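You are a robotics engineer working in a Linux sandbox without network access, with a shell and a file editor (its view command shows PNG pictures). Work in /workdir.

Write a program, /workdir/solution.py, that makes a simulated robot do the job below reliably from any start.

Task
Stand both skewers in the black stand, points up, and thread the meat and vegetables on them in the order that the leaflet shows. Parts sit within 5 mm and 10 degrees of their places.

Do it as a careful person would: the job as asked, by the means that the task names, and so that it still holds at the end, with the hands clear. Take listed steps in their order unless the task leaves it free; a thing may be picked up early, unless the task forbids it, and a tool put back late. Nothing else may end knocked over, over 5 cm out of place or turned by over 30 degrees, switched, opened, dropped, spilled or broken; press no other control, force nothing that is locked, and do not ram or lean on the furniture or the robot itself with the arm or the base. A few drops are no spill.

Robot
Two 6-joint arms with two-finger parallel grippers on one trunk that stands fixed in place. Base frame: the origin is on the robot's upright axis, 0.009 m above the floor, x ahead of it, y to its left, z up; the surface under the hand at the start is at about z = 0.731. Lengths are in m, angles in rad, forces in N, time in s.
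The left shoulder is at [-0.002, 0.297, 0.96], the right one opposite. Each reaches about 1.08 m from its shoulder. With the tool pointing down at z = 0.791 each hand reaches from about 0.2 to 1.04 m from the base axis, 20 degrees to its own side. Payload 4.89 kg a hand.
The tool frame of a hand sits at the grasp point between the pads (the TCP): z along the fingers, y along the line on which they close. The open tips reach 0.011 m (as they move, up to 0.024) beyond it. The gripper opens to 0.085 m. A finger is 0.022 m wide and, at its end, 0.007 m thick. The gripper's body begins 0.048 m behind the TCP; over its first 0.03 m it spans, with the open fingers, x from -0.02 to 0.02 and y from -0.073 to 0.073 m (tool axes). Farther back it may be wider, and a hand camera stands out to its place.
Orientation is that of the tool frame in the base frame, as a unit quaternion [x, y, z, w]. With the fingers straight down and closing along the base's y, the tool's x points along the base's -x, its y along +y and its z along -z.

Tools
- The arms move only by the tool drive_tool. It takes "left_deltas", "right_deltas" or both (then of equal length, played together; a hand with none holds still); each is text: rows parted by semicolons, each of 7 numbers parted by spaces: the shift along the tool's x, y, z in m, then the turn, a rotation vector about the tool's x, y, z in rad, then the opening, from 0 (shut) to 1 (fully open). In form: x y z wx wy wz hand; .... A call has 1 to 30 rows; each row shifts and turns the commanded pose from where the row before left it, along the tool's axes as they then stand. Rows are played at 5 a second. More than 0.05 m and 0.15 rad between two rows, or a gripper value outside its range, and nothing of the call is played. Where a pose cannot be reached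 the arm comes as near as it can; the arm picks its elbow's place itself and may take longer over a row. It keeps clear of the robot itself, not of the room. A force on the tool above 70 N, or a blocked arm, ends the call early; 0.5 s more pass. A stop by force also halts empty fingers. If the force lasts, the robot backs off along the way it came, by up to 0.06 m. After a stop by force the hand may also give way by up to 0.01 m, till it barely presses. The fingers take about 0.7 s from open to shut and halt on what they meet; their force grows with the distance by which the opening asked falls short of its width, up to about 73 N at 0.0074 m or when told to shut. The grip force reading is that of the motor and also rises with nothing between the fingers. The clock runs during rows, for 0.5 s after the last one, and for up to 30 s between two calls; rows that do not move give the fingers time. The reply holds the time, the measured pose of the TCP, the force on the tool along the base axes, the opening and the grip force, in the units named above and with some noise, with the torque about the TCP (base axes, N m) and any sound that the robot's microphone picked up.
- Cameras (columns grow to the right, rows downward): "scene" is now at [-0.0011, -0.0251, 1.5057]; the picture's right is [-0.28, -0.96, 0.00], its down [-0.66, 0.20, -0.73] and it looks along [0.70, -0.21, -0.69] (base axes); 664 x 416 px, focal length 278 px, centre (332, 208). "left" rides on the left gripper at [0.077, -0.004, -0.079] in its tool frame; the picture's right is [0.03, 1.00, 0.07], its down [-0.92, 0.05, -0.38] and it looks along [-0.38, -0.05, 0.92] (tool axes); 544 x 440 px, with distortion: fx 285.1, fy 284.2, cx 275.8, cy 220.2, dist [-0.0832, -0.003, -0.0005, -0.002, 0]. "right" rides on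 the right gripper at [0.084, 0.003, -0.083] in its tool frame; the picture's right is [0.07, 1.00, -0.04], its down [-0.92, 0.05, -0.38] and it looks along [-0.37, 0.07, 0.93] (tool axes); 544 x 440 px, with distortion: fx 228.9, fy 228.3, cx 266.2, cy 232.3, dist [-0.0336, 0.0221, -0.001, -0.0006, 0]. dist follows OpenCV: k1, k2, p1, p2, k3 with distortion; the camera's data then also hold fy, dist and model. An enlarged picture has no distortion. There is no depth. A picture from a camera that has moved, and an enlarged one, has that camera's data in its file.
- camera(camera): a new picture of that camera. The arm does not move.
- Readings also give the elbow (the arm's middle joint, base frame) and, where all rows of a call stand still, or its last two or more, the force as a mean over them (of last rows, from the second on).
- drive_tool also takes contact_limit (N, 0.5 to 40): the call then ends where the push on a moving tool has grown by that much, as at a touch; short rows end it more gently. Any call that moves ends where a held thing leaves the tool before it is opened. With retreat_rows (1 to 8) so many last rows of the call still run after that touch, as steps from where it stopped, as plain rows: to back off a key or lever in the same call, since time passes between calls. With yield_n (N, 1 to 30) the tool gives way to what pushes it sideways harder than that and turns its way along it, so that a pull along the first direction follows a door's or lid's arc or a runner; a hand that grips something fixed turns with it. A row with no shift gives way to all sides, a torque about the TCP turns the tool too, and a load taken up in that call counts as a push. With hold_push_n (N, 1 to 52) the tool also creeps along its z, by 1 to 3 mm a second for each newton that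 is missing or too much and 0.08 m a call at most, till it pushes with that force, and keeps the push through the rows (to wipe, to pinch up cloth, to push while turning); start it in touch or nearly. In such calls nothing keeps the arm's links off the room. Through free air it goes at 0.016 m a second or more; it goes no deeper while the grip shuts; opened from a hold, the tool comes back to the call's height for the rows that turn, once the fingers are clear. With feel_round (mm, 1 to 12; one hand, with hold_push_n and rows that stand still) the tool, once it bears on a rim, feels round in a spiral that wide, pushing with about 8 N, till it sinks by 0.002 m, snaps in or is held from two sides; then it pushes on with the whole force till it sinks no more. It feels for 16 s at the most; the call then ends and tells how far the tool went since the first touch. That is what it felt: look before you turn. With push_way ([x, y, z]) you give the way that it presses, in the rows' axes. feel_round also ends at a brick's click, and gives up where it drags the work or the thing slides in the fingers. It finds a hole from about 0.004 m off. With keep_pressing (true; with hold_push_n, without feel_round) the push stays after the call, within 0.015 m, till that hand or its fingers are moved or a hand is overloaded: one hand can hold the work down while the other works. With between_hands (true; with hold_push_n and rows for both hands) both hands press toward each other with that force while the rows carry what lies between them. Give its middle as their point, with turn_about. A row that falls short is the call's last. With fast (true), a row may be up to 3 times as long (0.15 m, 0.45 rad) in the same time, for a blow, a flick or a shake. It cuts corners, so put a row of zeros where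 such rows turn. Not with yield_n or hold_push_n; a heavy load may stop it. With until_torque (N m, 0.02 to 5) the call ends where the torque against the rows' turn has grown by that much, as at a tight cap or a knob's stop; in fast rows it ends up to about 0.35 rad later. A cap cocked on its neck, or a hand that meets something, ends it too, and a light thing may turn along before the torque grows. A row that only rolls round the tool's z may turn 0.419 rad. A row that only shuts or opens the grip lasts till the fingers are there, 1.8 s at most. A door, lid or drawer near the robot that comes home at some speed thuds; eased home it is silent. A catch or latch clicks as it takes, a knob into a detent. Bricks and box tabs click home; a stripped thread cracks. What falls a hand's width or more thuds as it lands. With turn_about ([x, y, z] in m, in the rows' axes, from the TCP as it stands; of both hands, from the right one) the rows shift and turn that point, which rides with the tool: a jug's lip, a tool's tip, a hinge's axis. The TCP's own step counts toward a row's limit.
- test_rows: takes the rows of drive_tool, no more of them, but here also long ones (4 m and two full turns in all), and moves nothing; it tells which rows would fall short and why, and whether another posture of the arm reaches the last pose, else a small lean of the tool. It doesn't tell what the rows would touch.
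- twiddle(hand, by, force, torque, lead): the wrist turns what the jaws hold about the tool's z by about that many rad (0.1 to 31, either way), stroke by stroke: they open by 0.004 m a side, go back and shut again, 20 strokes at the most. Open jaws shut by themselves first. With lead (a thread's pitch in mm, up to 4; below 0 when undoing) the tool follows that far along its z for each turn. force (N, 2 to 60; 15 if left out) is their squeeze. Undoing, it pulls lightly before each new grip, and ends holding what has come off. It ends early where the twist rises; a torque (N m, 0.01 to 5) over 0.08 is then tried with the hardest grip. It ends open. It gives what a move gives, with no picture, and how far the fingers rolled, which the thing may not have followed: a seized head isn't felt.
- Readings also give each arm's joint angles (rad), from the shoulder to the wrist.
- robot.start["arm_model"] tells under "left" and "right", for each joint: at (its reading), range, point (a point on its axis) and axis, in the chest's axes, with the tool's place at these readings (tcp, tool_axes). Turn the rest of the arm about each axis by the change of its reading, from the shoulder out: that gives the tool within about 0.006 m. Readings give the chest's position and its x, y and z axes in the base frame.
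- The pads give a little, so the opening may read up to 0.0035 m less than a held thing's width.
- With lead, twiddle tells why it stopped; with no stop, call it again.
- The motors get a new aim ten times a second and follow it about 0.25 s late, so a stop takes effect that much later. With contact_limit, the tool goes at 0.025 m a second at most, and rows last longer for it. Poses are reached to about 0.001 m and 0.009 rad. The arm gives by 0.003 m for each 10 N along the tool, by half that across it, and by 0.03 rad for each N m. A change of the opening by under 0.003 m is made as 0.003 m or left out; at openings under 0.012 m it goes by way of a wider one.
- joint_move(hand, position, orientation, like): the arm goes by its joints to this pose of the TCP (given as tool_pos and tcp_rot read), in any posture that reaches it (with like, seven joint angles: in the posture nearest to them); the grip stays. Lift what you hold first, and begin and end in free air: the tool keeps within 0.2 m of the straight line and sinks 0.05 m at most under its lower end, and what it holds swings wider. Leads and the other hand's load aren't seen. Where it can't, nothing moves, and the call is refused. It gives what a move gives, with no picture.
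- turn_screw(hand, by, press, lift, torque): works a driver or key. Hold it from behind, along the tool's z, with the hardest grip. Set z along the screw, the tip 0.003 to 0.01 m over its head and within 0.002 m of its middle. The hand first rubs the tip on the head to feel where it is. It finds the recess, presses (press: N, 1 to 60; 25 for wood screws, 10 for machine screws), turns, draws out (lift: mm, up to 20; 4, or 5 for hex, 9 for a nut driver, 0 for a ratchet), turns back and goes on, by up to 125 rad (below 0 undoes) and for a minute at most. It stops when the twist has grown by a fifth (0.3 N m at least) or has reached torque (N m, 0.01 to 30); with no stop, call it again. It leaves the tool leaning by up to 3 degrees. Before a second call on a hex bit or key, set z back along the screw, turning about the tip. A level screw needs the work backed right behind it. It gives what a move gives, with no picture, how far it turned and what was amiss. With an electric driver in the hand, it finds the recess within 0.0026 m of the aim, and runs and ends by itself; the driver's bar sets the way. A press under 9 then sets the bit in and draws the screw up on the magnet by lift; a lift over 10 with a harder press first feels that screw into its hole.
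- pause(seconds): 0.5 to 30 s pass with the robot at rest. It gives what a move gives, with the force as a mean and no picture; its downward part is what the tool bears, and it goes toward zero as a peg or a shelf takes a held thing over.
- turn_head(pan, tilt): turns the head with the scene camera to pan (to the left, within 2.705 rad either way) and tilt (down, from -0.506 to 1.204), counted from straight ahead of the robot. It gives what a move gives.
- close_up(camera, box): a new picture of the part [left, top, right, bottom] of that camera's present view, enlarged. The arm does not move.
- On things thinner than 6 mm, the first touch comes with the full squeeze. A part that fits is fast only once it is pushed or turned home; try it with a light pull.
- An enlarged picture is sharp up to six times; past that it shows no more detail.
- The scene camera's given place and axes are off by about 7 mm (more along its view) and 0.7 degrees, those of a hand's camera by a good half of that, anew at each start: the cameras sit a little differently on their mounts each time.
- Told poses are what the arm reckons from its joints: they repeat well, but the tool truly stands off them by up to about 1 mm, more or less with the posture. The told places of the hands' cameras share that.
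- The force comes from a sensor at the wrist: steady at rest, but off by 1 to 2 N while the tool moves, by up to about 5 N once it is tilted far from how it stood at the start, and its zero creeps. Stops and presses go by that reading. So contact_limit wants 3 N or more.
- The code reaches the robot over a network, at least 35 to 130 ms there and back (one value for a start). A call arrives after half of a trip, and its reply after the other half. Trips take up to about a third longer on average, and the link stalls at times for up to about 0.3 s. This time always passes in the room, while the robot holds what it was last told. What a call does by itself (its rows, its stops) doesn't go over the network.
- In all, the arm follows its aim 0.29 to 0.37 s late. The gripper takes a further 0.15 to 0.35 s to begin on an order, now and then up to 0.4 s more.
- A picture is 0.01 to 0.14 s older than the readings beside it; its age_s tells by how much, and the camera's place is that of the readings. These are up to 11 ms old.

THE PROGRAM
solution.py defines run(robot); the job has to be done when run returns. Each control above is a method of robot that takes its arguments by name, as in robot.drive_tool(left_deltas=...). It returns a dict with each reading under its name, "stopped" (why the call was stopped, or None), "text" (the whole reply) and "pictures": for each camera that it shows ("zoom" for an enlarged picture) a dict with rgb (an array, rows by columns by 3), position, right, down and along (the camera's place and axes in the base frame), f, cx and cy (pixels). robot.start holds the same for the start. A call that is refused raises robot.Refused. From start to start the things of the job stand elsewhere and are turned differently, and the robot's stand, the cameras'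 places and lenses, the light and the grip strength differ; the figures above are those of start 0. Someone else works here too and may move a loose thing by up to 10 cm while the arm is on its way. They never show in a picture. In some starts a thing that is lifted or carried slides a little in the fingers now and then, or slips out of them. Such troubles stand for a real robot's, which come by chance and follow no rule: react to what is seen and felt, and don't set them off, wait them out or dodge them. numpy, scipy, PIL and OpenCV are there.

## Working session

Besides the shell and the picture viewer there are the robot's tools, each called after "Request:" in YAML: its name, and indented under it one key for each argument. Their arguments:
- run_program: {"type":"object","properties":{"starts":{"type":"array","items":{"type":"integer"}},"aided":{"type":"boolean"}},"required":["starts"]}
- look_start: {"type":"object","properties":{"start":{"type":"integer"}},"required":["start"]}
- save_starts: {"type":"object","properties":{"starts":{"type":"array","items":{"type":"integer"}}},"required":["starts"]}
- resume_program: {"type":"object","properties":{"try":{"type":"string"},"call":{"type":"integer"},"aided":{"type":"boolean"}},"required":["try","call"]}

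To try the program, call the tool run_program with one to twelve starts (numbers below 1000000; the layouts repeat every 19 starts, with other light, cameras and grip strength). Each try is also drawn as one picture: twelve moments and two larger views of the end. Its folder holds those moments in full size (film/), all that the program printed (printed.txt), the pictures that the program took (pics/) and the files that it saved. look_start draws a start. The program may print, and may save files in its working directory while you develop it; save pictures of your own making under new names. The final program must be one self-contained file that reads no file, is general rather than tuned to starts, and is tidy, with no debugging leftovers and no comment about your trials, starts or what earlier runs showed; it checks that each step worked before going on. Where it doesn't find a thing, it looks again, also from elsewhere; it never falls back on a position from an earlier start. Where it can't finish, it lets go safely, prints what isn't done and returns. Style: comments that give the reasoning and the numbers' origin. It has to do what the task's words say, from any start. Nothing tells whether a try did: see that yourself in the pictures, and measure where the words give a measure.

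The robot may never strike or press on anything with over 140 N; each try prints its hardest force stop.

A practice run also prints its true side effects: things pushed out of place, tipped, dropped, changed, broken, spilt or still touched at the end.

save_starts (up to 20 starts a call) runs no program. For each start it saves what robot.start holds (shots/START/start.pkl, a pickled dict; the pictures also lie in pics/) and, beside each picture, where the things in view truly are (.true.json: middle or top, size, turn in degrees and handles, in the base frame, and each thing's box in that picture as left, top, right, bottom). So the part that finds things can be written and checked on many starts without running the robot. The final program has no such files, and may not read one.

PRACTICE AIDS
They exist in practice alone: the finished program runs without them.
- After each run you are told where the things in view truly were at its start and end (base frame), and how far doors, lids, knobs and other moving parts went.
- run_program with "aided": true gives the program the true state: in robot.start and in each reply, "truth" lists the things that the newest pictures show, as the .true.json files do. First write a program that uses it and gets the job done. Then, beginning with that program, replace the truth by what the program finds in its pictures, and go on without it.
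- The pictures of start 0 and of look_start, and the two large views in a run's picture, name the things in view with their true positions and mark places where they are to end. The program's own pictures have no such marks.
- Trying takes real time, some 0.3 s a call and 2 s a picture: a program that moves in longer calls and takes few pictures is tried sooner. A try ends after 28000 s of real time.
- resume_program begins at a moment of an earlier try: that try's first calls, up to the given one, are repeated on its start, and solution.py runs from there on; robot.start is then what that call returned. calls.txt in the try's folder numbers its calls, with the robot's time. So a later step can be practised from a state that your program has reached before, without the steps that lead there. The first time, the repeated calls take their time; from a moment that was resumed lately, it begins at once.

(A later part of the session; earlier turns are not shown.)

```bash
cd /workdir/dev/parts && cat 10_geometry.py 15_things.py 20_robot.py
```

```text
import collections
import contextlib
import functools
import itertools
from dataclasses import dataclass, field

import cv2
import numpy as np
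from scipy.spatial.transform import Rotation

MM = 0.001
DEG = np.pi / 180
AHEAD, LEFT, UP = np.eye(3)


# ---------------------------------------------------------------- geometry

def unit(v):
    return v / (np.linalg.norm(v, axis=-1, keepdims=True) + 1e-12)


def rot(vector):
    return Rotation.from_rotvec(vector).as_matrix()


def bearing(v):
    return np.arctan2(v[1], v[0])


def level(angle):
    """The level unit vector with this bearing."""
    return np.array([np.cos(angle), np.sin(angle), 0.0])


def angle_between(a, b):
    return np.arccos(np.clip(unit(a) @ unit(b), -1, 1))


def turn_onto(a, b):
    """The shortest turn that takes direction a to direction b."""
    return rot(unit(np.cross(a, b)) * angle_between(a, b))


def at_height(point, z):
    return np.array([point[0], point[1], z])


def apart(a, b):
    """Distance as seen from above."""
    return np.linalg.norm(np.asarray(a)[..., :2] - np.asarray(b)[..., :2], axis=-1)


@dataclass(eq=False)
class Pose:
    """A place p with axes m (as columns)."""
    p: np.ndarray
    m: np.ndarray = field(default_factory=lambda: np.eye(3))

    def __call__(self, points):
        return np.asarray(points) @ self.m.T + self.p

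    def __matmul__(self, other):
        return Pose(self(other.p), self.m @ other.m)

    def __add__(self, shift):
        return Pose(self.p + shift, self.m)

    @property
    def axis(self):
        return self.m[:, 2]

    def inverse(self):
        return Pose(-self.p @ self.m, self.m.T)


def hand_axes(heading, tilt, roll=np.pi):
    """Fingers tilted from straight down toward a heading; roll pi puts the camera on top."""
    return rot(UP * heading) @ rot(-LEFT * tilt) @ np.diag([-1.0, 1, -1]) @ rot(UP * roll)


def pose_with(axes, tool_point, place):
    """The tool pose with these axes that has its tool_point at this place."""
    return Pose(place - axes @ tool_point, axes)


class Setback(Exception):
    """A step did not work; looking again and repeating it may."""
# ---------------------------------------------------------------- the things of the job

def lump(width, height, rounding, squareness=2.0):
    """Points on a solid about z (sizes in mm) with rounded rims; squareness 2 makes it round."""
    turn, rim = np.linspace(0, 2 * np.pi, 40, endpoint=False), np.linspace(0, np.pi / 2, 7)
    ring = np.column_stack([np.cos(turn), np.sin(turn), 0 * turn])
    ring /= np.linalg.norm(ring, squareness, axis=1, keepdims=True)
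    return MM * np.vstack([ring * (width / 2 - rounding * (1 - np.cos(a)))
                           + side * UP * (height / 2 - rounding * (1 - np.sin(a))) for a in rim for side in (-1, 1)])


# Weights for red, green and blue. Those of a hue sum to zero, so grey in any light gives zero.
REDNESS = np.array([1, -0.5, -0.5])
GREENNESS = np.array([-0.5, 1, -0.5])
YELLOWNESS = np.array([0.8, 0.2, -1])
DARKNESS = -np.ones(3) / 3


@dataclass(eq=False)
class Kind:
    """A kind of food. Each piece is alike above and below, with a 7 mm bore along its z."""
    name: str
    shape: np.ndarray
    girth: float          # the opening at which the pads first feel it, across its flats
    tint: np.ndarray      # scaled so that the skin stands out from the table by about 1
    hue: tuple            # range of the skin's hue in degrees, red being 0
    saturation: tuple     # range of its chroma over the sum of red, green and blue
    square: bool = False

    @property
    def height(self):
        return np.ptp(self.shape[:, 2])

    @property
    def radius(self):
        return apart(self.shape, UP).max()


ONION = Kind("onion", lump(37.8, 16, 2), 38.3 * MM, REDNESS / 0.17, (-46, -3), (0.03, 0.22))
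LAMB = Kind("lamb", lump(32.4, 28, 5, 4.1), 32.5 * MM, REDNESS / 0.3, (-14, 15), (0.17, 0.33), square=True)
PEPPER = Kind("pepper", lump(31.3, 20, 2.7, 2.6), 31.5 * MM, GREENNESS / 0.2, (68, 120), (0.1, 0.35), square=True)
TOMATO = Kind("tomato", lump(39.8, 32, 14.5), 36.2 * MM, REDNESS / 0.6, (-16, 24), (0.37, 1))
AUBERGINE = Kind("aubergine", lump(45.3, 26, 1.7), 45.5 * MM, DARKNESS / 0.7 + YELLOWNESS / 0.3, (-180, 180), (0, 0.13))
KOFTE = Kind("kofte", lump(41.5, 24, 9), 39.8 * MM, REDNESS / 0.3, (1, 26), (0.12, 0.27))
KINDS = (ONION, LAMB, PEPPER, TOMATO, AUBERGINE, KOFTE)

# The leaflet's order from the guard up: the lamb shish on the left, the aubergine kebab on the right.
RECIPES = ((ONION, LAMB, PEPPER, LAMB, TOMATO), (AUBERGINE, KOFTE, AUBERGINE, KOFTE, TOMATO))


class Plate:
    """A flat thing with rounded corners (sizes in mm), its long side along y, its origin on the table."""

    def __init__(self, length, width, corner, low, high, tint):
        self.corner, self.top, self.tint = corner * MM, high * MM, tint
        self.core = MM * np.array([width / 2 - corner, length / 2 - corner])
        arc = np.array([self.corner * level(angle) + [*self.core, 0] for angle in np.linspace(0, np.pi / 2, 10)])
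        self.shape = np.vstack([arc * [x, y, 0] + UP * z * MM for x in (-1, 1) for y in (-1, 1) for z in (low, high)])


STAND = Plate(220, 110, 41, 3, 14, DARKNESS / 0.6)
REST = Plate(175, 100, 1, 0, 6, YELLOWNESS / 0.4)
LARGE_BOARD = Plate(268.5, 178.5, 1, 9, 10, -DARKNESS / 0.4)
SMALL_BOARD = Plate(198.5, 178.5, 1, 9, 10, -DARKNESS / 0.4)

# A skewer's z runs toward its point, from the shoulder on which it seats. Parts: from, to, radius.
TANG, HANDLE, GUARD, SHAFT = MM * np.array([[-26, 0, 4], [0, 32, 7.5], [32, 35, 16.5], [35, 198, 2.25]])
SKEWER_ON_REST = 27 * MM
SIDES = (0, 1)  # left and right
SOCKETS = MM * np.array([[0, 55, 36], [0, -55, 36]])  # their mouths in the stand's frame

WITHIN_REACH = ((0.5, 1.12), (-1.0, 0.6))  # x and y of the table that a tilted hand can work on
# ---------------------------------------------------------------- cameras and arms

def camera_pose(picture):
    axes = np.column_stack([picture["right"], picture["down"], picture["along"]])
    return Pose(np.array(picture["position"], float), axes)


class View:
    """An enlarged picture. These have no distortion, so a pinhole model is exact."""

    def __init__(self, camera, picture):
        self.camera = camera
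        self.rgb = np.ascontiguousarray(picture["rgb"], np.uint8)
        self.told = camera_pose(picture)
        self.f = picture["f"]
        # The camera's data count from the picture's corner, arrays from a pixel's middle.
        self.centre = np.array([picture["cx"], picture["cy"]]) - 0.5

    @property
    def pose(self):
        return self.told @ self.camera.error

    def pixels(self, points):
        local = self.pose.inverse()(points)
        return local[..., :2] / np.maximum(local[..., 2:], 0.01) * self.f + self.centre

    def rays(self, pixels):
        xy = (np.asarray(pixels, float) - self.centre) / self.f
        return unit(np.concatenate([xy, np.ones_like(xy[..., :1])], -1)) @ self.pose.m.T

    def on_level(self, pixels, z):
        eye, rays = self.pose.p, self.rays(pixels)
        return eye + rays * (z - eye[2]) / rays[..., 2:]

    def scale(self, point):
        """Pixels per metre at this point."""
        return self.f / max(self.pose.inverse()(point)[2], 0.01)

    def shows(self, pixels, margin=0):
        size = np.array(self.rgb.shape[1::-1])
        return ((pixels >= margin) & (pixels < size - 1 - margin)).all(-1)

    def colours(self):
        """The picture divided by its commonest near-grey, so that the table is about (1, 1, 1)."""
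        rgb = cv2.GaussianBlur(self.rgb.astype(np.float32), (0, 0), 0.7)
        some = rgb[::4, ::4].reshape(-1, 3)
        light = some.mean(1)
        grey = (np.ptp(some, axis=1) < 0.36 * light) & (light > 0.55 * np.percentile(light, 75)) & (some.max(1) < 250)
        if grey.sum() < 200:
            return rgb / max(np.median(light), 1)
        return rgb / (np.median(some[grey] / light[grey, None], 0) * np.median(light[grey]))

    def sight(self, tint):
        """This view, and an image that tells how much of a tint each pixel has."""
        return self, self.colours @ np.float32(tint)


class Camera:
    def __init__(self, robot, name, arm=None):
        self.robot, self.name, self.arm = robot, name, arm
        picture = robot.start["pictures"][name]
        self.size = np.array(picture["rgb"].shape[1::-1], float)
        self.f, self.centre = picture["f"], np.array([picture["cx"], picture["cy"]])
        self.mount = self.carrier().inverse() @ camera_pose(picture)
        self.error = Pose(np.zeros(3))

    def carrier(self):
        return self.arm.pose if self.arm else Pose(np.zeros(3))

    def look(self, point, radius):
        """A picture enlarged so far that it just holds a ball of this radius."""
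        local = (self.carrier() @ self.mount @ self.error).inverse()(point)
        depth = max(local[2], 0.01)
        half_rows = self.f * radius * np.linalg.norm(local) / depth ** 2
        half = self.size * np.clip(half_rows / self.size[1], 1 / 12, 1 / 2)  # sharp up to 6 times
        middle = np.clip(local[:2] / depth * self.f + self.centre, half, self.size - half)
        box = [float(v) for v in (*(middle - half), *(middle + half))]
        view = View(self, self.robot.close_up(camera=self.name, box=box)["pictures"]["zoom"])
        if not self.arm:
            self.mount = view.told  # the head may have turned
        return view


class Arm:
    # Link lengths, from the joint axes in robot.start["arm_model"].
    SIDESTEP, UPPER, FORE, CRANK, HAND = 0.134, 0.425, 0.392, 0.100, 0.242
    FULLY_OPEN = 0.085
    TOUCH = 0.4  # N; the least grip force that stands out from the reading's noise

    def __init__(self, robot, name):
        self.robot, self.name = robot, name
        self.side = 1 if name == "left" else -1
        self.model = robot.start["arm_model"][name]
        self.base = np.add(robot.start["chest position"], self.model["point"][0])
        self.ranges = np.array(self.model["range"])
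        self.read(robot.start)
        self.aim, self.opening = self.pose, self.width
        self.strength = None  # the grip force of the shut jaws, once it is measured
        self.camera = Camera(robot, name, self)

    def read(self, reply):
        def get(key):
            return np.array(reply[f"{self.name}_{key}"], float)
        self.pose = Pose(get("tool_pos"), Rotation.from_quat(get("tcp_rot")).as_matrix())
        self.force, self.angles = get("contact_force"), get("joint angles")
        self.width, self.squeeze = float(get("gripper_width")), float(get("grip_force"))

    def inward(self, pose):
        """The level way back along the arm's plane. Going that way leaves the wrist's roll as it is."""
        wrist = pose.p - self.HAND * pose.axis
        sidestep = np.arcsin(min(self.SIDESTEP / apart(wrist, self.base), 1))
        return -level(bearing(wrist - self.base) + self.side * sidestep)

    def posture(self, pose):
        """Joint angles (elbow up, wrist unflipped) and the wrist's links; None if out of reach."""
        z, out = pose.axis, -self.inward(pose)
        wrist = pose.p - self.HAND * z
        if apart(wrist, self.base) < 0.2:
            return None
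        across = np.cross(UP, out)
        crank = unit(np.cross(z, across))
        bend = wrist - self.CRANK * crank
        far, high = (bend - self.base) @ out, (bend - self.base)[2]
        cosine = (far ** 2 + high ** 2 - self.UPPER ** 2 - self.FORE ** 2) / (2 * self.UPPER * self.FORE)
        if abs(cosine) > 0.97:  # a nearly straight elbow follows rows badly
            return None
        elbow = np.arccos(cosine)
        shoulder = np.arctan2(far, high) - np.arctan2(self.FORE * np.sin(elbow), self.UPPER + self.FORE * cosine)
        roll = np.arctan2(np.cross(crank, pose.m[:, 0]) @ z, -crank @ pose.m[:, 0])
        angles = np.array([-self.side * bearing(out), shoulder, 0.0, elbow,
                           shoulder + elbow + np.arctan2(crank[2], crank @ out),
                           np.arccos(-self.side * z @ across), self.side * roll])
        margin = np.minimum(angles - self.ranges[:, 0], self.ranges[:, 1] - angles)
        if np.delete(margin, 2).min() < 0.03:  # the third reading is a fixed joint
            return None
        forearm_end = self.base + far * out + high * UP
        forearm = np.sin(shoulder + elbow) * out + np.cos(shoulder + elbow) * UP
        return angles, [wrist, bend, forearm_end, forearm_end - 0.2 * forearm]

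    def reaches(self, *poses):
        """Whether all these poses can be had in turn without the wrist unwinding."""
        postures = [self.posture(pose) for pose in poses]
        return all(postures) and np.ptp([angles[6] for angles, _ in postures]) < 2

    def angles_at(self, pose):
        posture = self.posture(pose)
        if not posture:
            raise Setback(f"a place is out of the {self.name} arm's reach")
        return posture[0]

    def on_the_way(self, pose, share):
        """The pose at this share of the straight line to another, turned as the joints would turn it."""
        changes = self.angles + share * (self.angles_at(pose) - self.angles) - self.model["at"]
        turn = functools.reduce(np.matmul, rot(changes[:, None] * self.model["axis"]))
        return Pose(self.aim.p + share * (pose.p - self.aim.p), turn @ np.transpose(self.model["tool_axes"]))

    def swing(self, pose, splits=3):
        """Go by the joints; both ends have to be in free air."""
        try:
            reply = self.robot.joint_move(hand=self.name, position=pose.p.tolist(), like=self.angles_at(pose).tolist(),
                                          orientation=Rotation.from_matrix(pose.m).as_quat().tolist())
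        except self.robot.Refused as refusal:
            log('refused', splits, refusal)  #dbg
            if not splits:
                raise Setback(f"a move was refused: {refusal}") from None
            # A wide turn of the wrist would let the tool sink too far, half of it does not.
            self.swing(self.on_the_way(pose, 0.5), splits - 1)
            self.swing(pose, splits - 1)
            return
        self.read(reply)
        self.aim = self.pose if reply["stopped"] else pose
        if reply["stopped"]:
            raise Setback(reply["stopped"])

    def carry(self, pose):
        """As swing, but at 0.12 m a second where rows can do it, so that a load that slips is not flung away."""
        turning = np.abs(self.angles_at(pose) - self.angles).sum()
        count = int(max(np.linalg.norm(pose.p - self.aim.p) / 0.025, turning / 0.12)) + 1
        path = [self.on_the_way(pose, i / count) for i in range(1, count)] + [pose]
        if not all(map(self.reaches, [self.aim] + path, path)):
            log('! carried by swing')  #dbg
            return self.swing(pose)
        stopped = self.follow(path)
        if stopped:
            raise Setback(stopped)

    def follow(self, path, **guards):
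        """Go through these poses, one in each row; tells why it stopped early."""
        steps = [before.inverse() @ after for before, after in zip([self.aim] + path, path)]
        grip = np.clip(self.opening / self.FULLY_OPEN, 0, 1)
        rows = [" ".join(f"{v:.6f}" for v in (*step.p, *Rotation.from_matrix(step.m).as_rotvec(), grip))
                for step in steps]
        for first in range(0, len(rows), 30):
            reply = self.robot.drive_tool(**{f"{self.name}_deltas": ";".join(rows[first:first + 30])}, **guards)
            self.read(reply)
            if reply["stopped"] or "out of reach" in reply["text"]:
                self.aim = self.pose  # after a stop, rows count from where the tool stands
                return reply["stopped"] or f"a place is out of the {self.name} arm's reach"
        self.aim = path[-1]
        return None

    def drive(self, pose, step=0.04, rest=0, **guards):
        """Go straight in rows of at most this step, then stand for some; tells why it stopped early."""
        shift = pose.p - self.aim.p
        turn = Rotation.from_matrix(self.aim.m.T @ pose.m).as_rotvec()
        count = int(np.ceil(max(np.linalg.norm(shift) / step, np.linalg.norm(turn) / 0.12, 1)))
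        path = [Pose(self.aim.p + shift * i / count, self.aim.m @ rot(turn * i / count)) for i in range(1, count)]
        return self.follow(path + [pose] * (1 + rest), **guards)

    def move(self, pose, **how):
        """Drive where nothing should be in the way."""
        stopped = self.drive(pose, **how)
        if stopped:
            raise Setback(stopped)

    def jaws(self, opening, rest=4):
        self.opening = opening
        return self.drive(self.aim, rest=rest)  # the gripper may begin 0.75 s late

    def feel(self):
        """The grip force and the opening at rest. In touch one reading is off by 0.3 N, so they are means."""
        readings = []
        while len(readings) < 2 or len(readings) < 5 and np.mean(readings, 0)[0] > 0.15:
            self.read(self.robot.pause(seconds=0.5))
            readings.append((self.squeeze, self.width))
        log('  feel', [r[0] for r in readings])  #dbg
        return np.mean(readings, 0)

    def lower(self, pose, step=2 * MM, force=3.5):
        """Go on till the hand is there or touches (the sensor drifts by 3 N); tells how far short it ended."""
        self.drive(pose, step=step, contact_limit=force)
        return np.linalg.norm(self.aim.p - pose.p)

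    def pinch(self, width, firmer=0):
        """Close on soft food by feel, till it pushes back enough or, if too soft for that, gives by half a millimetre.

        A millimetre under its width the jaws press with 20 N and crush it. Short of that their force
        grows to about a twentieth of their strength, so half of this is safe; it is some five times
        a piece's weight. As the jaws take no step under 3 mm, each try begins from farther out. They
        stop up to 0.7 mm short, and differently each time, so after a touch the same opening is asked again.
        """
        opening, skin = width + 1.3 * MM, 0.0
        wanted = (1 + 0.15 * firmer) * (self.TOUCH + self.strength / 36)
        while opening > width - 4 * MM:
            self.jaws(opening, rest=0)
            squeeze, gap = self.feel()
            log('  pinch', (opening - width) / MM, (gap - width) / MM, squeeze)  #dbg
            touches = squeeze > self.TOUCH
            skin = max(skin, gap) if touches or skin else 0.0
            if touches and (squeeze > wanted or skin - gap > (0.55 + 0.3 * firmer) * MM):
                log('pinched', (opening - width) / MM, (gap - width) / MM, squeeze, (skin - gap) / MM)  #dbg
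                return
            if touches:
                opening, wanted = opening - 0.03 * firmer * MM, wanted * (0.985 if firmer else 0.92)
            else:
                opening -= 0.12 * MM
            self.jaws(width + 8 * MM, rest=0)
        raise Setback("the fingers closed on nothing")
```

```bash
cd /workdir/dev/parts && cat 30_calib.py 40_fit.py 50_find.py
```

```text
# ---------------------------------------------------------------- setting the cameras right

def matched_features(views):
    """For each pair of views, the pixels at which both show the same detail."""
    sift = cv2.SIFT_create(1200, contrastThreshold=0.03, enable_precise_upscale=True)
    found = []
    for view in views:
        grey = cv2.normalize(cv2.cvtColor(view.rgb, cv2.COLOR_RGB2GRAY), None, 0, 255, cv2.NORM_MINMAX)
        keys, descriptors = sift.detectAndCompute(grey, None)
        if len(keys) > 20:
            found.append((view, np.array([key.pt for key in keys]), descriptors))
    pairs = []
    for (a, in_a, of_a), (b, in_b, of_b) in itertools.combinations(found, 2):
        links = np.array([(best.queryIdx, best.trainIdx) for best, other in cv2.BFMatcher().knnMatch(of_a, of_b, 2)
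                          if best.distance < 0.8 * other.distance], int).reshape(-1, 2)
        if len(links) < 10 or np.linalg.norm(a.pose.p - b.pose.p) < 0.1:
            continue
        in_a, in_b = in_a[links[:, 0]], in_b[links[:, 1]]
        points, gaps = crossing(a, in_a, b, in_b)
        # Even as told, the cameras' rays meet within 30 mm, and they meet beyond the fingers.
        sound = (gaps < 0.03) & (a.pose.inverse()(points)[:, 2] > 0.2) & (b.pose.inverse()(points)[:, 2] > 0.2)
        if sound.sum() >= 10:
            pairs.append((a, in_a[sound], b, in_b[sound]))
    return pairs


def crossing(a, in_a, b, in_b):
    """Where the rays of two views pass each other, and by how much they miss."""
    ray_a, ray_b, base = a.rays(in_a), b.rays(in_b), b.pose.p - a.pose.p
    normal = np.cross(ray_a, ray_b)
    along = (np.cross(base, ray_b) * normal).sum(-1) / ((normal ** 2).sum(-1) + 1e-12)
    return a.pose.p + along[..., None] * ray_a, np.abs(unit(normal) @ base)


def correct_cameras(views, pairs):
    """Shift and turn each camera on its mount so that the matched rays meet.

    The unknowns are six for each camera, and three for each view, since the tool stands
    off its told place. They are small, so the misses are linear in them.
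    """
    cameras = list(dict.fromkeys(view.camera for view in views))
    doubt = np.concatenate([([7 * MM] * 3 + [0.7 * DEG] * 3) * len(cameras), [0.4 * MM] * 3 * len(views)])
    slopes, misses = [], []
    for a, in_a, b, in_b in pairs:
        ray_a, ray_b, base = a.rays(in_a), b.rays(in_b), b.pose.p - a.pose.p
        normal, lever_a, lever_b = np.cross(ray_a, ray_b), np.cross(ray_b, base), np.cross(base, ray_a)
        pixel = np.hypot(np.linalg.norm(lever_a, axis=1) / a.f, np.linalg.norm(lever_b, axis=1) / b.f)
        slope = np.zeros((len(normal), len(doubt)))
        for view, by_shift, by_turn in ((a, -normal, np.cross(ray_a, lever_a)), (b, normal, np.cross(ray_b, lever_b))):
            own, shared = 6 * len(cameras) + 3 * views.index(view), 6 * cameras.index(view.camera)
            slope[:, shared:shared + 6] += np.hstack([by_shift @ view.pose.m, by_turn @ view.pose.m])
            slope[:, own:own + 3] = by_shift
        slopes.append(slope / pixel[:, None] * doubt)
        misses.append(normal @ base / pixel)
    slopes, misses = np.vstack(slopes), np.concatenate(misses)
    errors = np.zeros(len(doubt))
    for tolerance in np.geomspace(10, 0.4, 25):  # pixels; wrong matches fade out as it shrinks
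        weighted = slopes.T / (1 + ((misses + slopes @ errors) / tolerance) ** 2) ** 2
        errors = np.linalg.solve(weighted @ slopes + np.eye(len(doubt)), -weighted @ misses)
    for camera, error in zip(cameras, (errors * doubt)[:6 * len(cameras)].reshape(-1, 6)):
        camera.error = camera.error @ Pose(error[:3], rot(error[3:]))
# ---------------------------------------------------------------- fitting shapes to pictures

def sample(image, pixels):
    """The image's values at a two-dimensional array of pixels."""
    pixels = np.asarray(pixels, np.float32)
    return cv2.remap(image, pixels[..., 0], pixels[..., 1], cv2.INTER_LINEAR, borderMode=cv2.BORDER_REPLICATE)


def outline(view, points, count):
    """Evenly spread points on the outline of a convex body, and its outward normals in the picture."""
    pixels = view.pixels(points)
    hull = cv2.convexHull(pixels.astype(np.float32), returnPoints=False)[:, 0]
    hull = np.append(hull, hull[0])
    sides = np.diff(pixels[hull], axis=0)
    run = np.append(0, np.cumsum(np.linalg.norm(sides, axis=1)))
    where = np.interp(np.linspace(0, run[-1], count, endpoint=False), run, np.arange(len(hull)))
    side, part = where.astype(int), (where % 1)[:, None]
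    return (1 - part) * points[hull[side]] + part * points[hull[side + 1]], unit(sides[side, ::-1] * [1, -1])


def edges_near(view, image, points, normals, reach):
    """How far out from each point the image falls most steeply, and by how much within 2 pixels."""
    scale, pixels = view.scale(points.mean(0)), view.pixels(points)
    half = max(int(2 * reach * scale), 4)
    offsets = np.arange(-half - 2, half + 3) / 2
    profiles = sample(image, pixels[:, None] + offsets[:, None] * normals[:, None])
    falls = profiles[:, :-4] - profiles[:, 4:]
    best = np.argmax((falls * (1 - 0.5 * np.linspace(-1, 1, 2 * half + 1) ** 2))[:, 1:-1], axis=1) + 1
    before, peak, after = (falls[np.arange(len(best)), best + i] for i in (-1, 0, 1))
    fine = np.clip((after - before) / np.maximum(2 * (2 * peak - before - after), 1e-9), -1, 1)
    return (best + fine - half) / 2 / scale, np.maximum(peak, 0) * view.shows(pixels, 2)


def fit_outline(shape, pose, sights, free, reach):
    """Move a convex shape till its outline lies on the edges of the pictures.

    sights are pairs of a view and an image that is about 1 higher on the thing than around it;
    free tells which of the shifts and turns (base axes) may change; reach is how far off the
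    pose may be. Gives the pose and the share of its outline in view that has an edge on it.
    """
    size = np.abs(shape).max()
    ways = np.diag([1, 1, 1] + [1 / size] * 3)[np.flatnonzero(free)]
    for span in [*np.geomspace(reach, 1.5 * MM, 6), 1.5 * MM]:
        slopes, gaps, trust, slack, shown = [], [], [], [], 0
        for view, image in sights:
            points, normals = outline(view, pose(shape), 72 if size < 0.05 else 160)
            shown += view.shows(view.pixels(points)).sum()
            gap, fall = edges_near(view, image, points, normals, span)
            moved = points + MM * (ways[:, None, :3] + np.cross(ways[:, None, 3:], points - pose.p))
            scale = view.scale(pose.p)
            slopes.append(((view.pixels(moved) - view.pixels(points)) * normals).sum(-1).T / (scale * MM))
            gaps.append(gap)
            trust.append(np.clip((fall - 0.08) / 0.12, 0, 1))
            slack.append(np.full(len(gap), np.hypot(0.6 * MM, 0.6 / scale)))  # the food is a little lumpy
        slopes, gaps, trust, slack = map(np.concatenate, (slopes, gaps, trust, slack))
        step = np.zeros(len(ways))
        for tolerance in (span, span / 2, span / 3, span / 3):
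            weighted = slopes.T * trust / (1 + ((gaps - slopes @ step) / tolerance) ** 2)
            step = np.linalg.solve(weighted @ slopes + 0.05 * np.eye(len(ways)), weighted @ gaps)
        move = step @ ways
        pose = Pose(pose.p + move[:3], rot(move[3:]) @ pose.m)
    return pose, float(trust @ np.exp(-0.5 * ((gaps - slopes @ step) / slack) ** 2)) / max(shown, 50)


def best_fit(shape, guesses, sights, free, reach):
    """The best of fit_outline from several guesses."""
    return max((fit_outline(shape, guess, sights, free, reach) for guess in guesses),
               key=lambda fit: fit[1], default=(None, 0.0))


def search_level(view, image, shape, z, turns, cell, count):
    """The likeliest poses of a convex shape at this height within reach, by the edges along its outline."""
    grid = np.stack(np.meshgrid(*(np.arange(*span, cell) for span in WITHIN_REACH), z, indexing="ij"), -1)[:, :, 0]
    seen = view.shows(view.pixels(grid))
    if seen.sum() < 100:
        return []
    crop = np.ix_(seen.any(1), seen.any(0))
    grid, seen = grid[crop], seen[crop]
    middle = grid[seen].mean(0)
    flat = sample(cv2.GaussianBlur(image, (0, 0), 0.5 * cell * view.scale(middle)), view.pixels(grid))
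    falls = -np.array(np.gradient(flat)) * seen
    pad = int(3 * np.abs(shape).max() / cell) + 2
    falls = np.pad(falls / (np.hypot(*falls) + 0.04), ((0, 0), (pad, pad), (pad, pad)))  # any clear edge counts 1
    scores = np.zeros((len(turns), *seen.shape), np.float32)
    for score, turn in zip(scores, turns):
        rim = view.on_level(view.pixels(outline(view, Pose(middle, turn)(shape), 32)[0]), z) - middle
        normals = unit(np.cross(np.roll(rim, -1, 0) - np.roll(rim, 1, 0), UP))
        normals = (normals * np.sign((normals * rim).sum()) / len(rim)).astype(np.float32)
        for (i, j), normal in zip(np.clip(np.rint(rim[:, :2] / cell).astype(int) + pad, 0, 2 * pad), normals):
            window = falls[:, i:i + seen.shape[0], j:j + seen.shape[1]]
            score += window[0] * normal[0] + window[1] * normal[1]
    best = scores.max(0)
    peaks = np.argwhere((best == cv2.dilate(best, np.ones((9, 9)))) & (best > 0.25))
    peaks = sorted(map(tuple, peaks), key=lambda peak: -best[peak])[:count]
    return [Pose(grid[i, j], turns[scores[:, i, j].argmax()]) for i, j in peaks]


def spins(period, step):
    return [rot(UP * angle * DEG) for angle in np.arange(-period / 2, period / 2, step)]


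def pattern(*radii):
    """Level shifts to try: none, then six on each ring."""
    return np.array([0 * UP] + [radius * spin[0] for radius in radii for spin in spins(360, 60)])
# ---------------------------------------------------------------- finding the things

SLIDE, SLIDE_AND_SPIN = (1, 1, 0, 0, 0, 0), (1, 1, 0, 0, 0, 1)
SKEWER_SHOWS = 0.3  # sight_skewer gives over 0.4 for a skewer, and under 0.2 for the print behind it
ON_ITS_SIDE = [spin @ rot(LEFT * np.pi / 2) for spin in spins(180, 22.5)]


def hue_and_saturation(rgb):
    chroma = rgb @ REDNESS + 1j * (rgb @ [0, 0.866, -0.866])
    return np.angle(chroma, deg=True), np.abs(chroma) / (rgb.sum(-1) + 0.05)


def brassiness(rgb):
    """From 0 to 1. Brass has hardly any blue, and its hue lies between a tomato's and a pepper's."""
    in_hue = np.clip((30 - np.abs(hue_and_saturation(rgb)[0] - 45)) / 10, 0, 1)
    return in_hue * np.clip(1 - 3 * rgb[..., 2] / (rgb.sum(-1) + 1e-3), 0, 1)


def find_plate(view, plate, z, last_seen=None):
    """Poses that a flat thing may have, with x away from the robot, and how well each fits; the best first."""
    sight = view.sight(plate.tint)
    guesses = search_level(*sight, plate.shape, z, spins(180, 4), 5 * MM, 8) + [last_seen]
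    fits = [fit_outline(plate.shape, guess, [sight], SLIDE_AND_SPIN, 10 * MM) for guess in guesses if guess]
    return sorted(fits, key=lambda fit: -fit[1])


@dataclass(eq=False)
class Piece:
    kind: Kind
    pose: Pose
    score: float


def ring_colours(view, kind, pose, size):
    """48 colours along a piece's outline, drawn at this part of its true size."""
    rim = outline(view, pose(kind.shape), 48)[0] - pose.p
    return sample(view.colours, view.pixels(pose.p + size * rim[None]))[0]


def skin_match(view, kind, pose):
    """1 if the colour just inside this outline is the kind's, falling to 0 outside its ranges."""
    colours = ring_colours(view, kind, pose, 0.87)
    skin = np.median(colours[np.argsort(colours @ kind.tint)[24:]], 0)  # the other half may be a cut face
    outside = [(value - np.clip(value, *limits)) / width
               for value, limits, width in zip(hue_and_saturation(skin), (kind.hue, kind.saturation), (8, 0.05))]
    return float(np.exp(-np.sum(np.square(outside))))


def stands_alone(view, kind, pose):
    """1 if the kind's tint ends at this outline; 0 if it runs on to both sides, as along the table's edge."""
    inside, outside = (ring_colours(view, kind, pose, size) @ kind.tint for size in (0.87, 1.3))
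    return float(np.clip((np.percentile(inside, 75) - outside.reshape(2, -1).min(0).max()) / 0.35, 0, 1))


def upright_turns(kind):
    return spins(90, 30 if kind.square else 90)


def find_pieces(view, table, on_its_side):
    """Everything in this view that might be food."""
    found = []
    for kind in KINDS:
        turns, half = (ON_ITS_SIDE, kind.girth / 2) if on_its_side else (upright_turns(kind), kind.height / 2)
        sight, free = view.sight(kind.tint), SLIDE_AND_SPIN if len(turns) > 1 else SLIDE
        for guess in search_level(*sight, kind.shape, table.z + LARGE_BOARD.top / 2 + half, turns, 2.5 * MM, 14):
            guess.p = view.on_level(view.pixels(guess.p), table.ground(guess.p) + half)
            if skin_match(view, kind, guess) > 0.2:
                pose, fit = fit_outline(kind.shape, guess, [sight], free, 4 * MM)
                found.append(Piece(kind, pose, fit * skin_match(view, kind, pose) * stands_alone(view, kind, pose)))
    return found


def find_bore(view, kind, pose):
    """The way from a piece's middle to the mouth of its bore, and how clearly that shows (0 to 1)."""
    cell, line = 0.25 * MM, unit(view.pose.p - pose.p)
    plane = turn_onto(UP, line)[:, :2]
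    steps = np.arange(-80, 81) * cell
    grid = np.stack(np.meshgrid(steps, steps), -1)
    mouth = kind.height / 2 - 1.5 * MM  # it shows where the rounded lip ends
    patch = sample(view.colours, view.pixels(pose.p + grid @ plane.T))
    radius = np.linalg.norm(grid, axis=-1)
    face = np.median(patch[radius < 11 * MM], 0)
    # The bore is darker than the face. In the middle, where one may see through it, it can be of any colour.
    darker = np.max(face - patch, -1) / (0.4 * face.max() + 1e-6)
    shaded = np.where(radius < 4 * MM, np.abs(darker), darker)
    odd = np.clip(shaded + 2 * np.linalg.norm(unit(patch) - unit(face), axis=-1), 0, 1)
    near = radius[52:-52, 52:-52]
    disc, ring = near < 3.9 * MM, (near > 4.5 * MM) & (near < 7 * MM)
    response = cv2.filter2D(odd.astype(np.float32), -1, (disc / disc.sum() - ring / ring.sum()).astype(np.float32))
    response[radius > 0.95 * mouth] = 0
    peak = response > 0.9 * response.max()
    if not peak.any():
        return pose.axis, 0.0
    aside = plane @ grid[peak].mean(0) * (1 - mouth / np.linalg.norm(view.pose.p - pose.p))
    return unit(aside + line * np.sqrt(mouth ** 2 - aside @ aside)), float(response.max())


def ridges(image, columns):
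    """From 0 to 1, how much each pixel is lighter, or darker, than both of those so many columns aside."""
    rises = [image - np.roll(image, shift, axis=1) for shift in (-columns, columns)]
    ridge = np.maximum(np.maximum(np.minimum(*rises), -np.maximum(*rises)), 0)
    return ridge / (ridge + 0.2)


def slide_to_handle(view, skewer, reach):
    """Slide a skewer along itself to where steel, brass and steel follow each other; and that contrast."""
    toward = view.pose.p - skewer.p
    surface = HANDLE[2] * unit(toward - (toward @ skewer.axis) * skewer.axis)
    slides, run = np.arange(-reach, reach, 0.25 * MM), np.arange(-16, 163) * MM + MM / 2
    pixels = view.pixels(skewer.p + surface + (slides[:, None] + run)[..., None] * skewer.axis)
    colours = sample(view.colours, pixels)
    brass = np.clip(colours @ YELLOWNESS / (colours.sum(-1) + 0.1) / 0.2, 0, 1) * view.shows(pixels)
    handle = brass[:, (run > 0) & (run < 16 * MM)].mean(1)  # the guard may hide its upper half
    tang = brass[:, run < 0].mean(1)
    shaft = brass[:, run > GUARD[1]].reshape(len(slides), -1, 16).mean(2).max(1)  # its yellowest 16 mm
    best = np.argmax(handle - tang - 0.3 * shaft)
    return skewer + slides[best] * skewer.axis, float(handle[best] - max(tang[best], shaft[best]))


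def find_skewers(view, z):
    """Scores and rough poses of skewers that lie at this height: a bright line from a brass patch."""
    hue, saturation = hue_and_saturation(view.colours)
    scale = view.scale(view.on_level(np.array(view.rgb.shape[1::-1]) / 2, z))
    brass = np.float32(np.minimum(saturation, 0.36) * ((hue > 24) & (hue < 65) & (view.colours[..., 0] > 0.4)))
    brass = cv2.GaussianBlur(brass, (0, 0), min(4 * MM * scale, 20))
    seeds = np.argwhere((brass == cv2.dilate(brass, np.ones((15, 15)))) & (brass > 0.15))
    ways = np.array([level(angle * DEG) for angle in range(360)])
    along, across = np.arange(28, 165, 4) * MM, np.arange(-12, 13) * MM
    offsets = ways[:, None, None] * along[:, None] + np.cross(UP, ways)[:, None, None] * across[:, None, None]
    found = []
    for seed in sorted(seeds, key=lambda seed: -brass[tuple(seed)])[:12]:
        handle = view.on_level(seed[::-1], z)
        fan = sample(view.colours, view.pixels(handle + offsets.reshape(360, -1, 3))).reshape(offsets.shape)
        grey = np.clip(1.5 - 10 * hue_and_saturation(fan)[1], 0, 1)
        blue = fan[..., 2]  # steel outshines the wood most in blue
        steel = ((ridges(blue, 4) + ridges(blue, 2)) * grey).mean(-1) * grey.mean(-1) * (np.abs(across) < 8.5 * MM)
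        way, line = np.unravel_index(steel.argmax(), steel.shape)
        shoulder = handle + np.cross(UP, ways[way]) * across[line] - ways[way] * HANDLE[1] / 2
        skewer, contrast = slide_to_handle(view, Pose(shoulder, turn_onto(UP, ways[way])), 20 * MM)
        if steel.max() > 0.2 and contrast > 0.3:
            found.append((float(steel.max()) * contrast, skewer))
    return found


def close_sight(view, kind, place):
    """As View.sight, but with the onion's rings, glints and other gaps under 5 mm filled in."""
    size = 2 * int(2.5 * MM * view.scale(place)) + 1
    disc = cv2.getStructuringElement(cv2.MORPH_ELLIPSE, (size, size))
    return view, cv2.morphologyEx(view.sight(kind.tint)[1], cv2.MORPH_CLOSE, disc)


def facing_sight(view, kind, pose):
    """As View.sight. Seen along its bore, though, an aubergine is not dark but light."""
    along = angle_between(view.pose.p - pose.p, pose.axis) < 30 * DEG
    return view.sight(kind.tint - 2 * along * kind.tint.mean())


def measure_piece(views, kind, near):
    """A piece's whole pose from close views: its place from the outlines, its axis from the bore."""
    sights = [close_sight(view, kind, near) for view in views]

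    def fitted(places, turns, reach, any_height=True):
        guesses = itertools.starmap(Pose, itertools.product(places, turns))
        return best_fit(kind.shape, guesses, sights, (1, 1, any_height, 0, 0, len(turns) > 1), reach)

    # From afar, a leaning piece is misplaced by up to 20 mm.
    pose, fit = fitted(near + pattern(10 * MM, 20 * MM), upright_turns(kind), 8 * MM, any_height=False)
    lying = fitted([pose.p], ON_ITS_SIDE, 6 * MM)
    for reach in (5 * MM, 3 * MM, 3 * MM):
        bores = [way * clear for way, clear in (find_bore(view, kind, pose) for view in views) if clear > 0.4]
        if bores:
            lean = turn_onto(UP, np.sum(bores, 0))
            pose, fit = fitted([pose.p], [lean @ turn for turn in upright_turns(kind)], reach)
    if not bores or lying[1] > fit + 0.2:
        pose, fit = lying
    return Piece(kind, pose, fit * skin_match(views[0], kind, pose))


def sight_skewer(view, skewer, reach, length):
    """The skewer, moved across the line of sight to where this view shows it; and how clearly it shows.

    The brass handle gives its place. The shaft gives only its direction, as the glint on it is off its middle.
    """
    aside, cell = unit(np.cross(skewer.axis, view.pose.p - skewer.p)), 0.25 * MM
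    across = np.arange(-reach - 11 * MM, reach + 11 * MM, cell)

    def strip(run):
        return sample(view.colours, view.pixels(skewer(run[:, None] * UP)[:, None] + across[:, None] * aside))

    grip = np.arange(3, 18) * MM
    brass = brassiness(cv2.GaussianBlur(strip(grip), (11, 1), 2)).mean(0)
    inner, outer = (int(edge / cell) for edge in (HANDLE[2] - MM, HANDLE[2] + MM))
    contrast = np.minimum(*(np.roll(brass, way * inner) - np.roll(brass, way * outer) for way in (-1, 1)))

    run = np.arange(SHAFT[0] + 12 * MM, length, 2 * MM)
    light = cv2.GaussianBlur(strip(run)[..., 2], (21, 1), MM / cell)
    ridge = ridges(light, 14)
    lines = np.array(list(itertools.product(np.flatnonzero(np.abs(across) < reach), repeat=2)))
    share = (run - grip.mean()) / (length - grip.mean())
    columns = np.rint(lines[:, :1] * (1 - share) + lines[:, 1:] * share).astype(int)
    about = np.arange(-6, 7)
    scores = ridge[np.arange(len(run)), columns].mean(1) + contrast[lines[:, :1] + about].max(1)
    first, last = across[lines[scores > 0.985 * scores.max()]].mean(0)
    near = lines[scores.argmax(), 0] + about
    middle = across[near[contrast[near].argmax()]]
    low = skewer(grip.mean() * UP) + middle * aside
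    high = skewer(length * UP) + (middle + last - first) * aside
    log('  plane', view.camera.name, middle / MM, (first - middle) / MM, (last - first) / MM, contrast[near].max(), scores.max())  #dbg
    return pose_with(turn_onto(skewer.axis, high - low) @ skewer.m, grip.mean() * UP, low), float(scores.max())


def skewer_plane(view, skewer, length):
    """The plane through the camera and a skewer, as a point and a normal."""
    skewer = slide_to_handle(view, sight_skewer(view, skewer, 20 * MM, length)[0], 15 * MM)[0]
    skewer, clear = sight_skewer(view, skewer, 5 * MM, length)
    if clear < SKEWER_SHOWS:
        raise Setback("the skewer is not where it should be")
    return view.pose.p, unit(np.cross(skewer.axis, skewer.p - view.pose.p))


def skewer_in_planes(skewer, planes):
    """The skewer, moved onto the line in which two planes meet."""
    points, normals = map(np.array, zip(*planes))
    axis = unit(np.cross(*normals))
    shift = np.linalg.lstsq(normals, ((points - skewer.p) * normals).sum(1), rcond=None)[0]
    return Pose(skewer.p + shift, turn_onto(skewer.axis, axis * np.sign(axis @ skewer.axis)) @ skewer.m)
```

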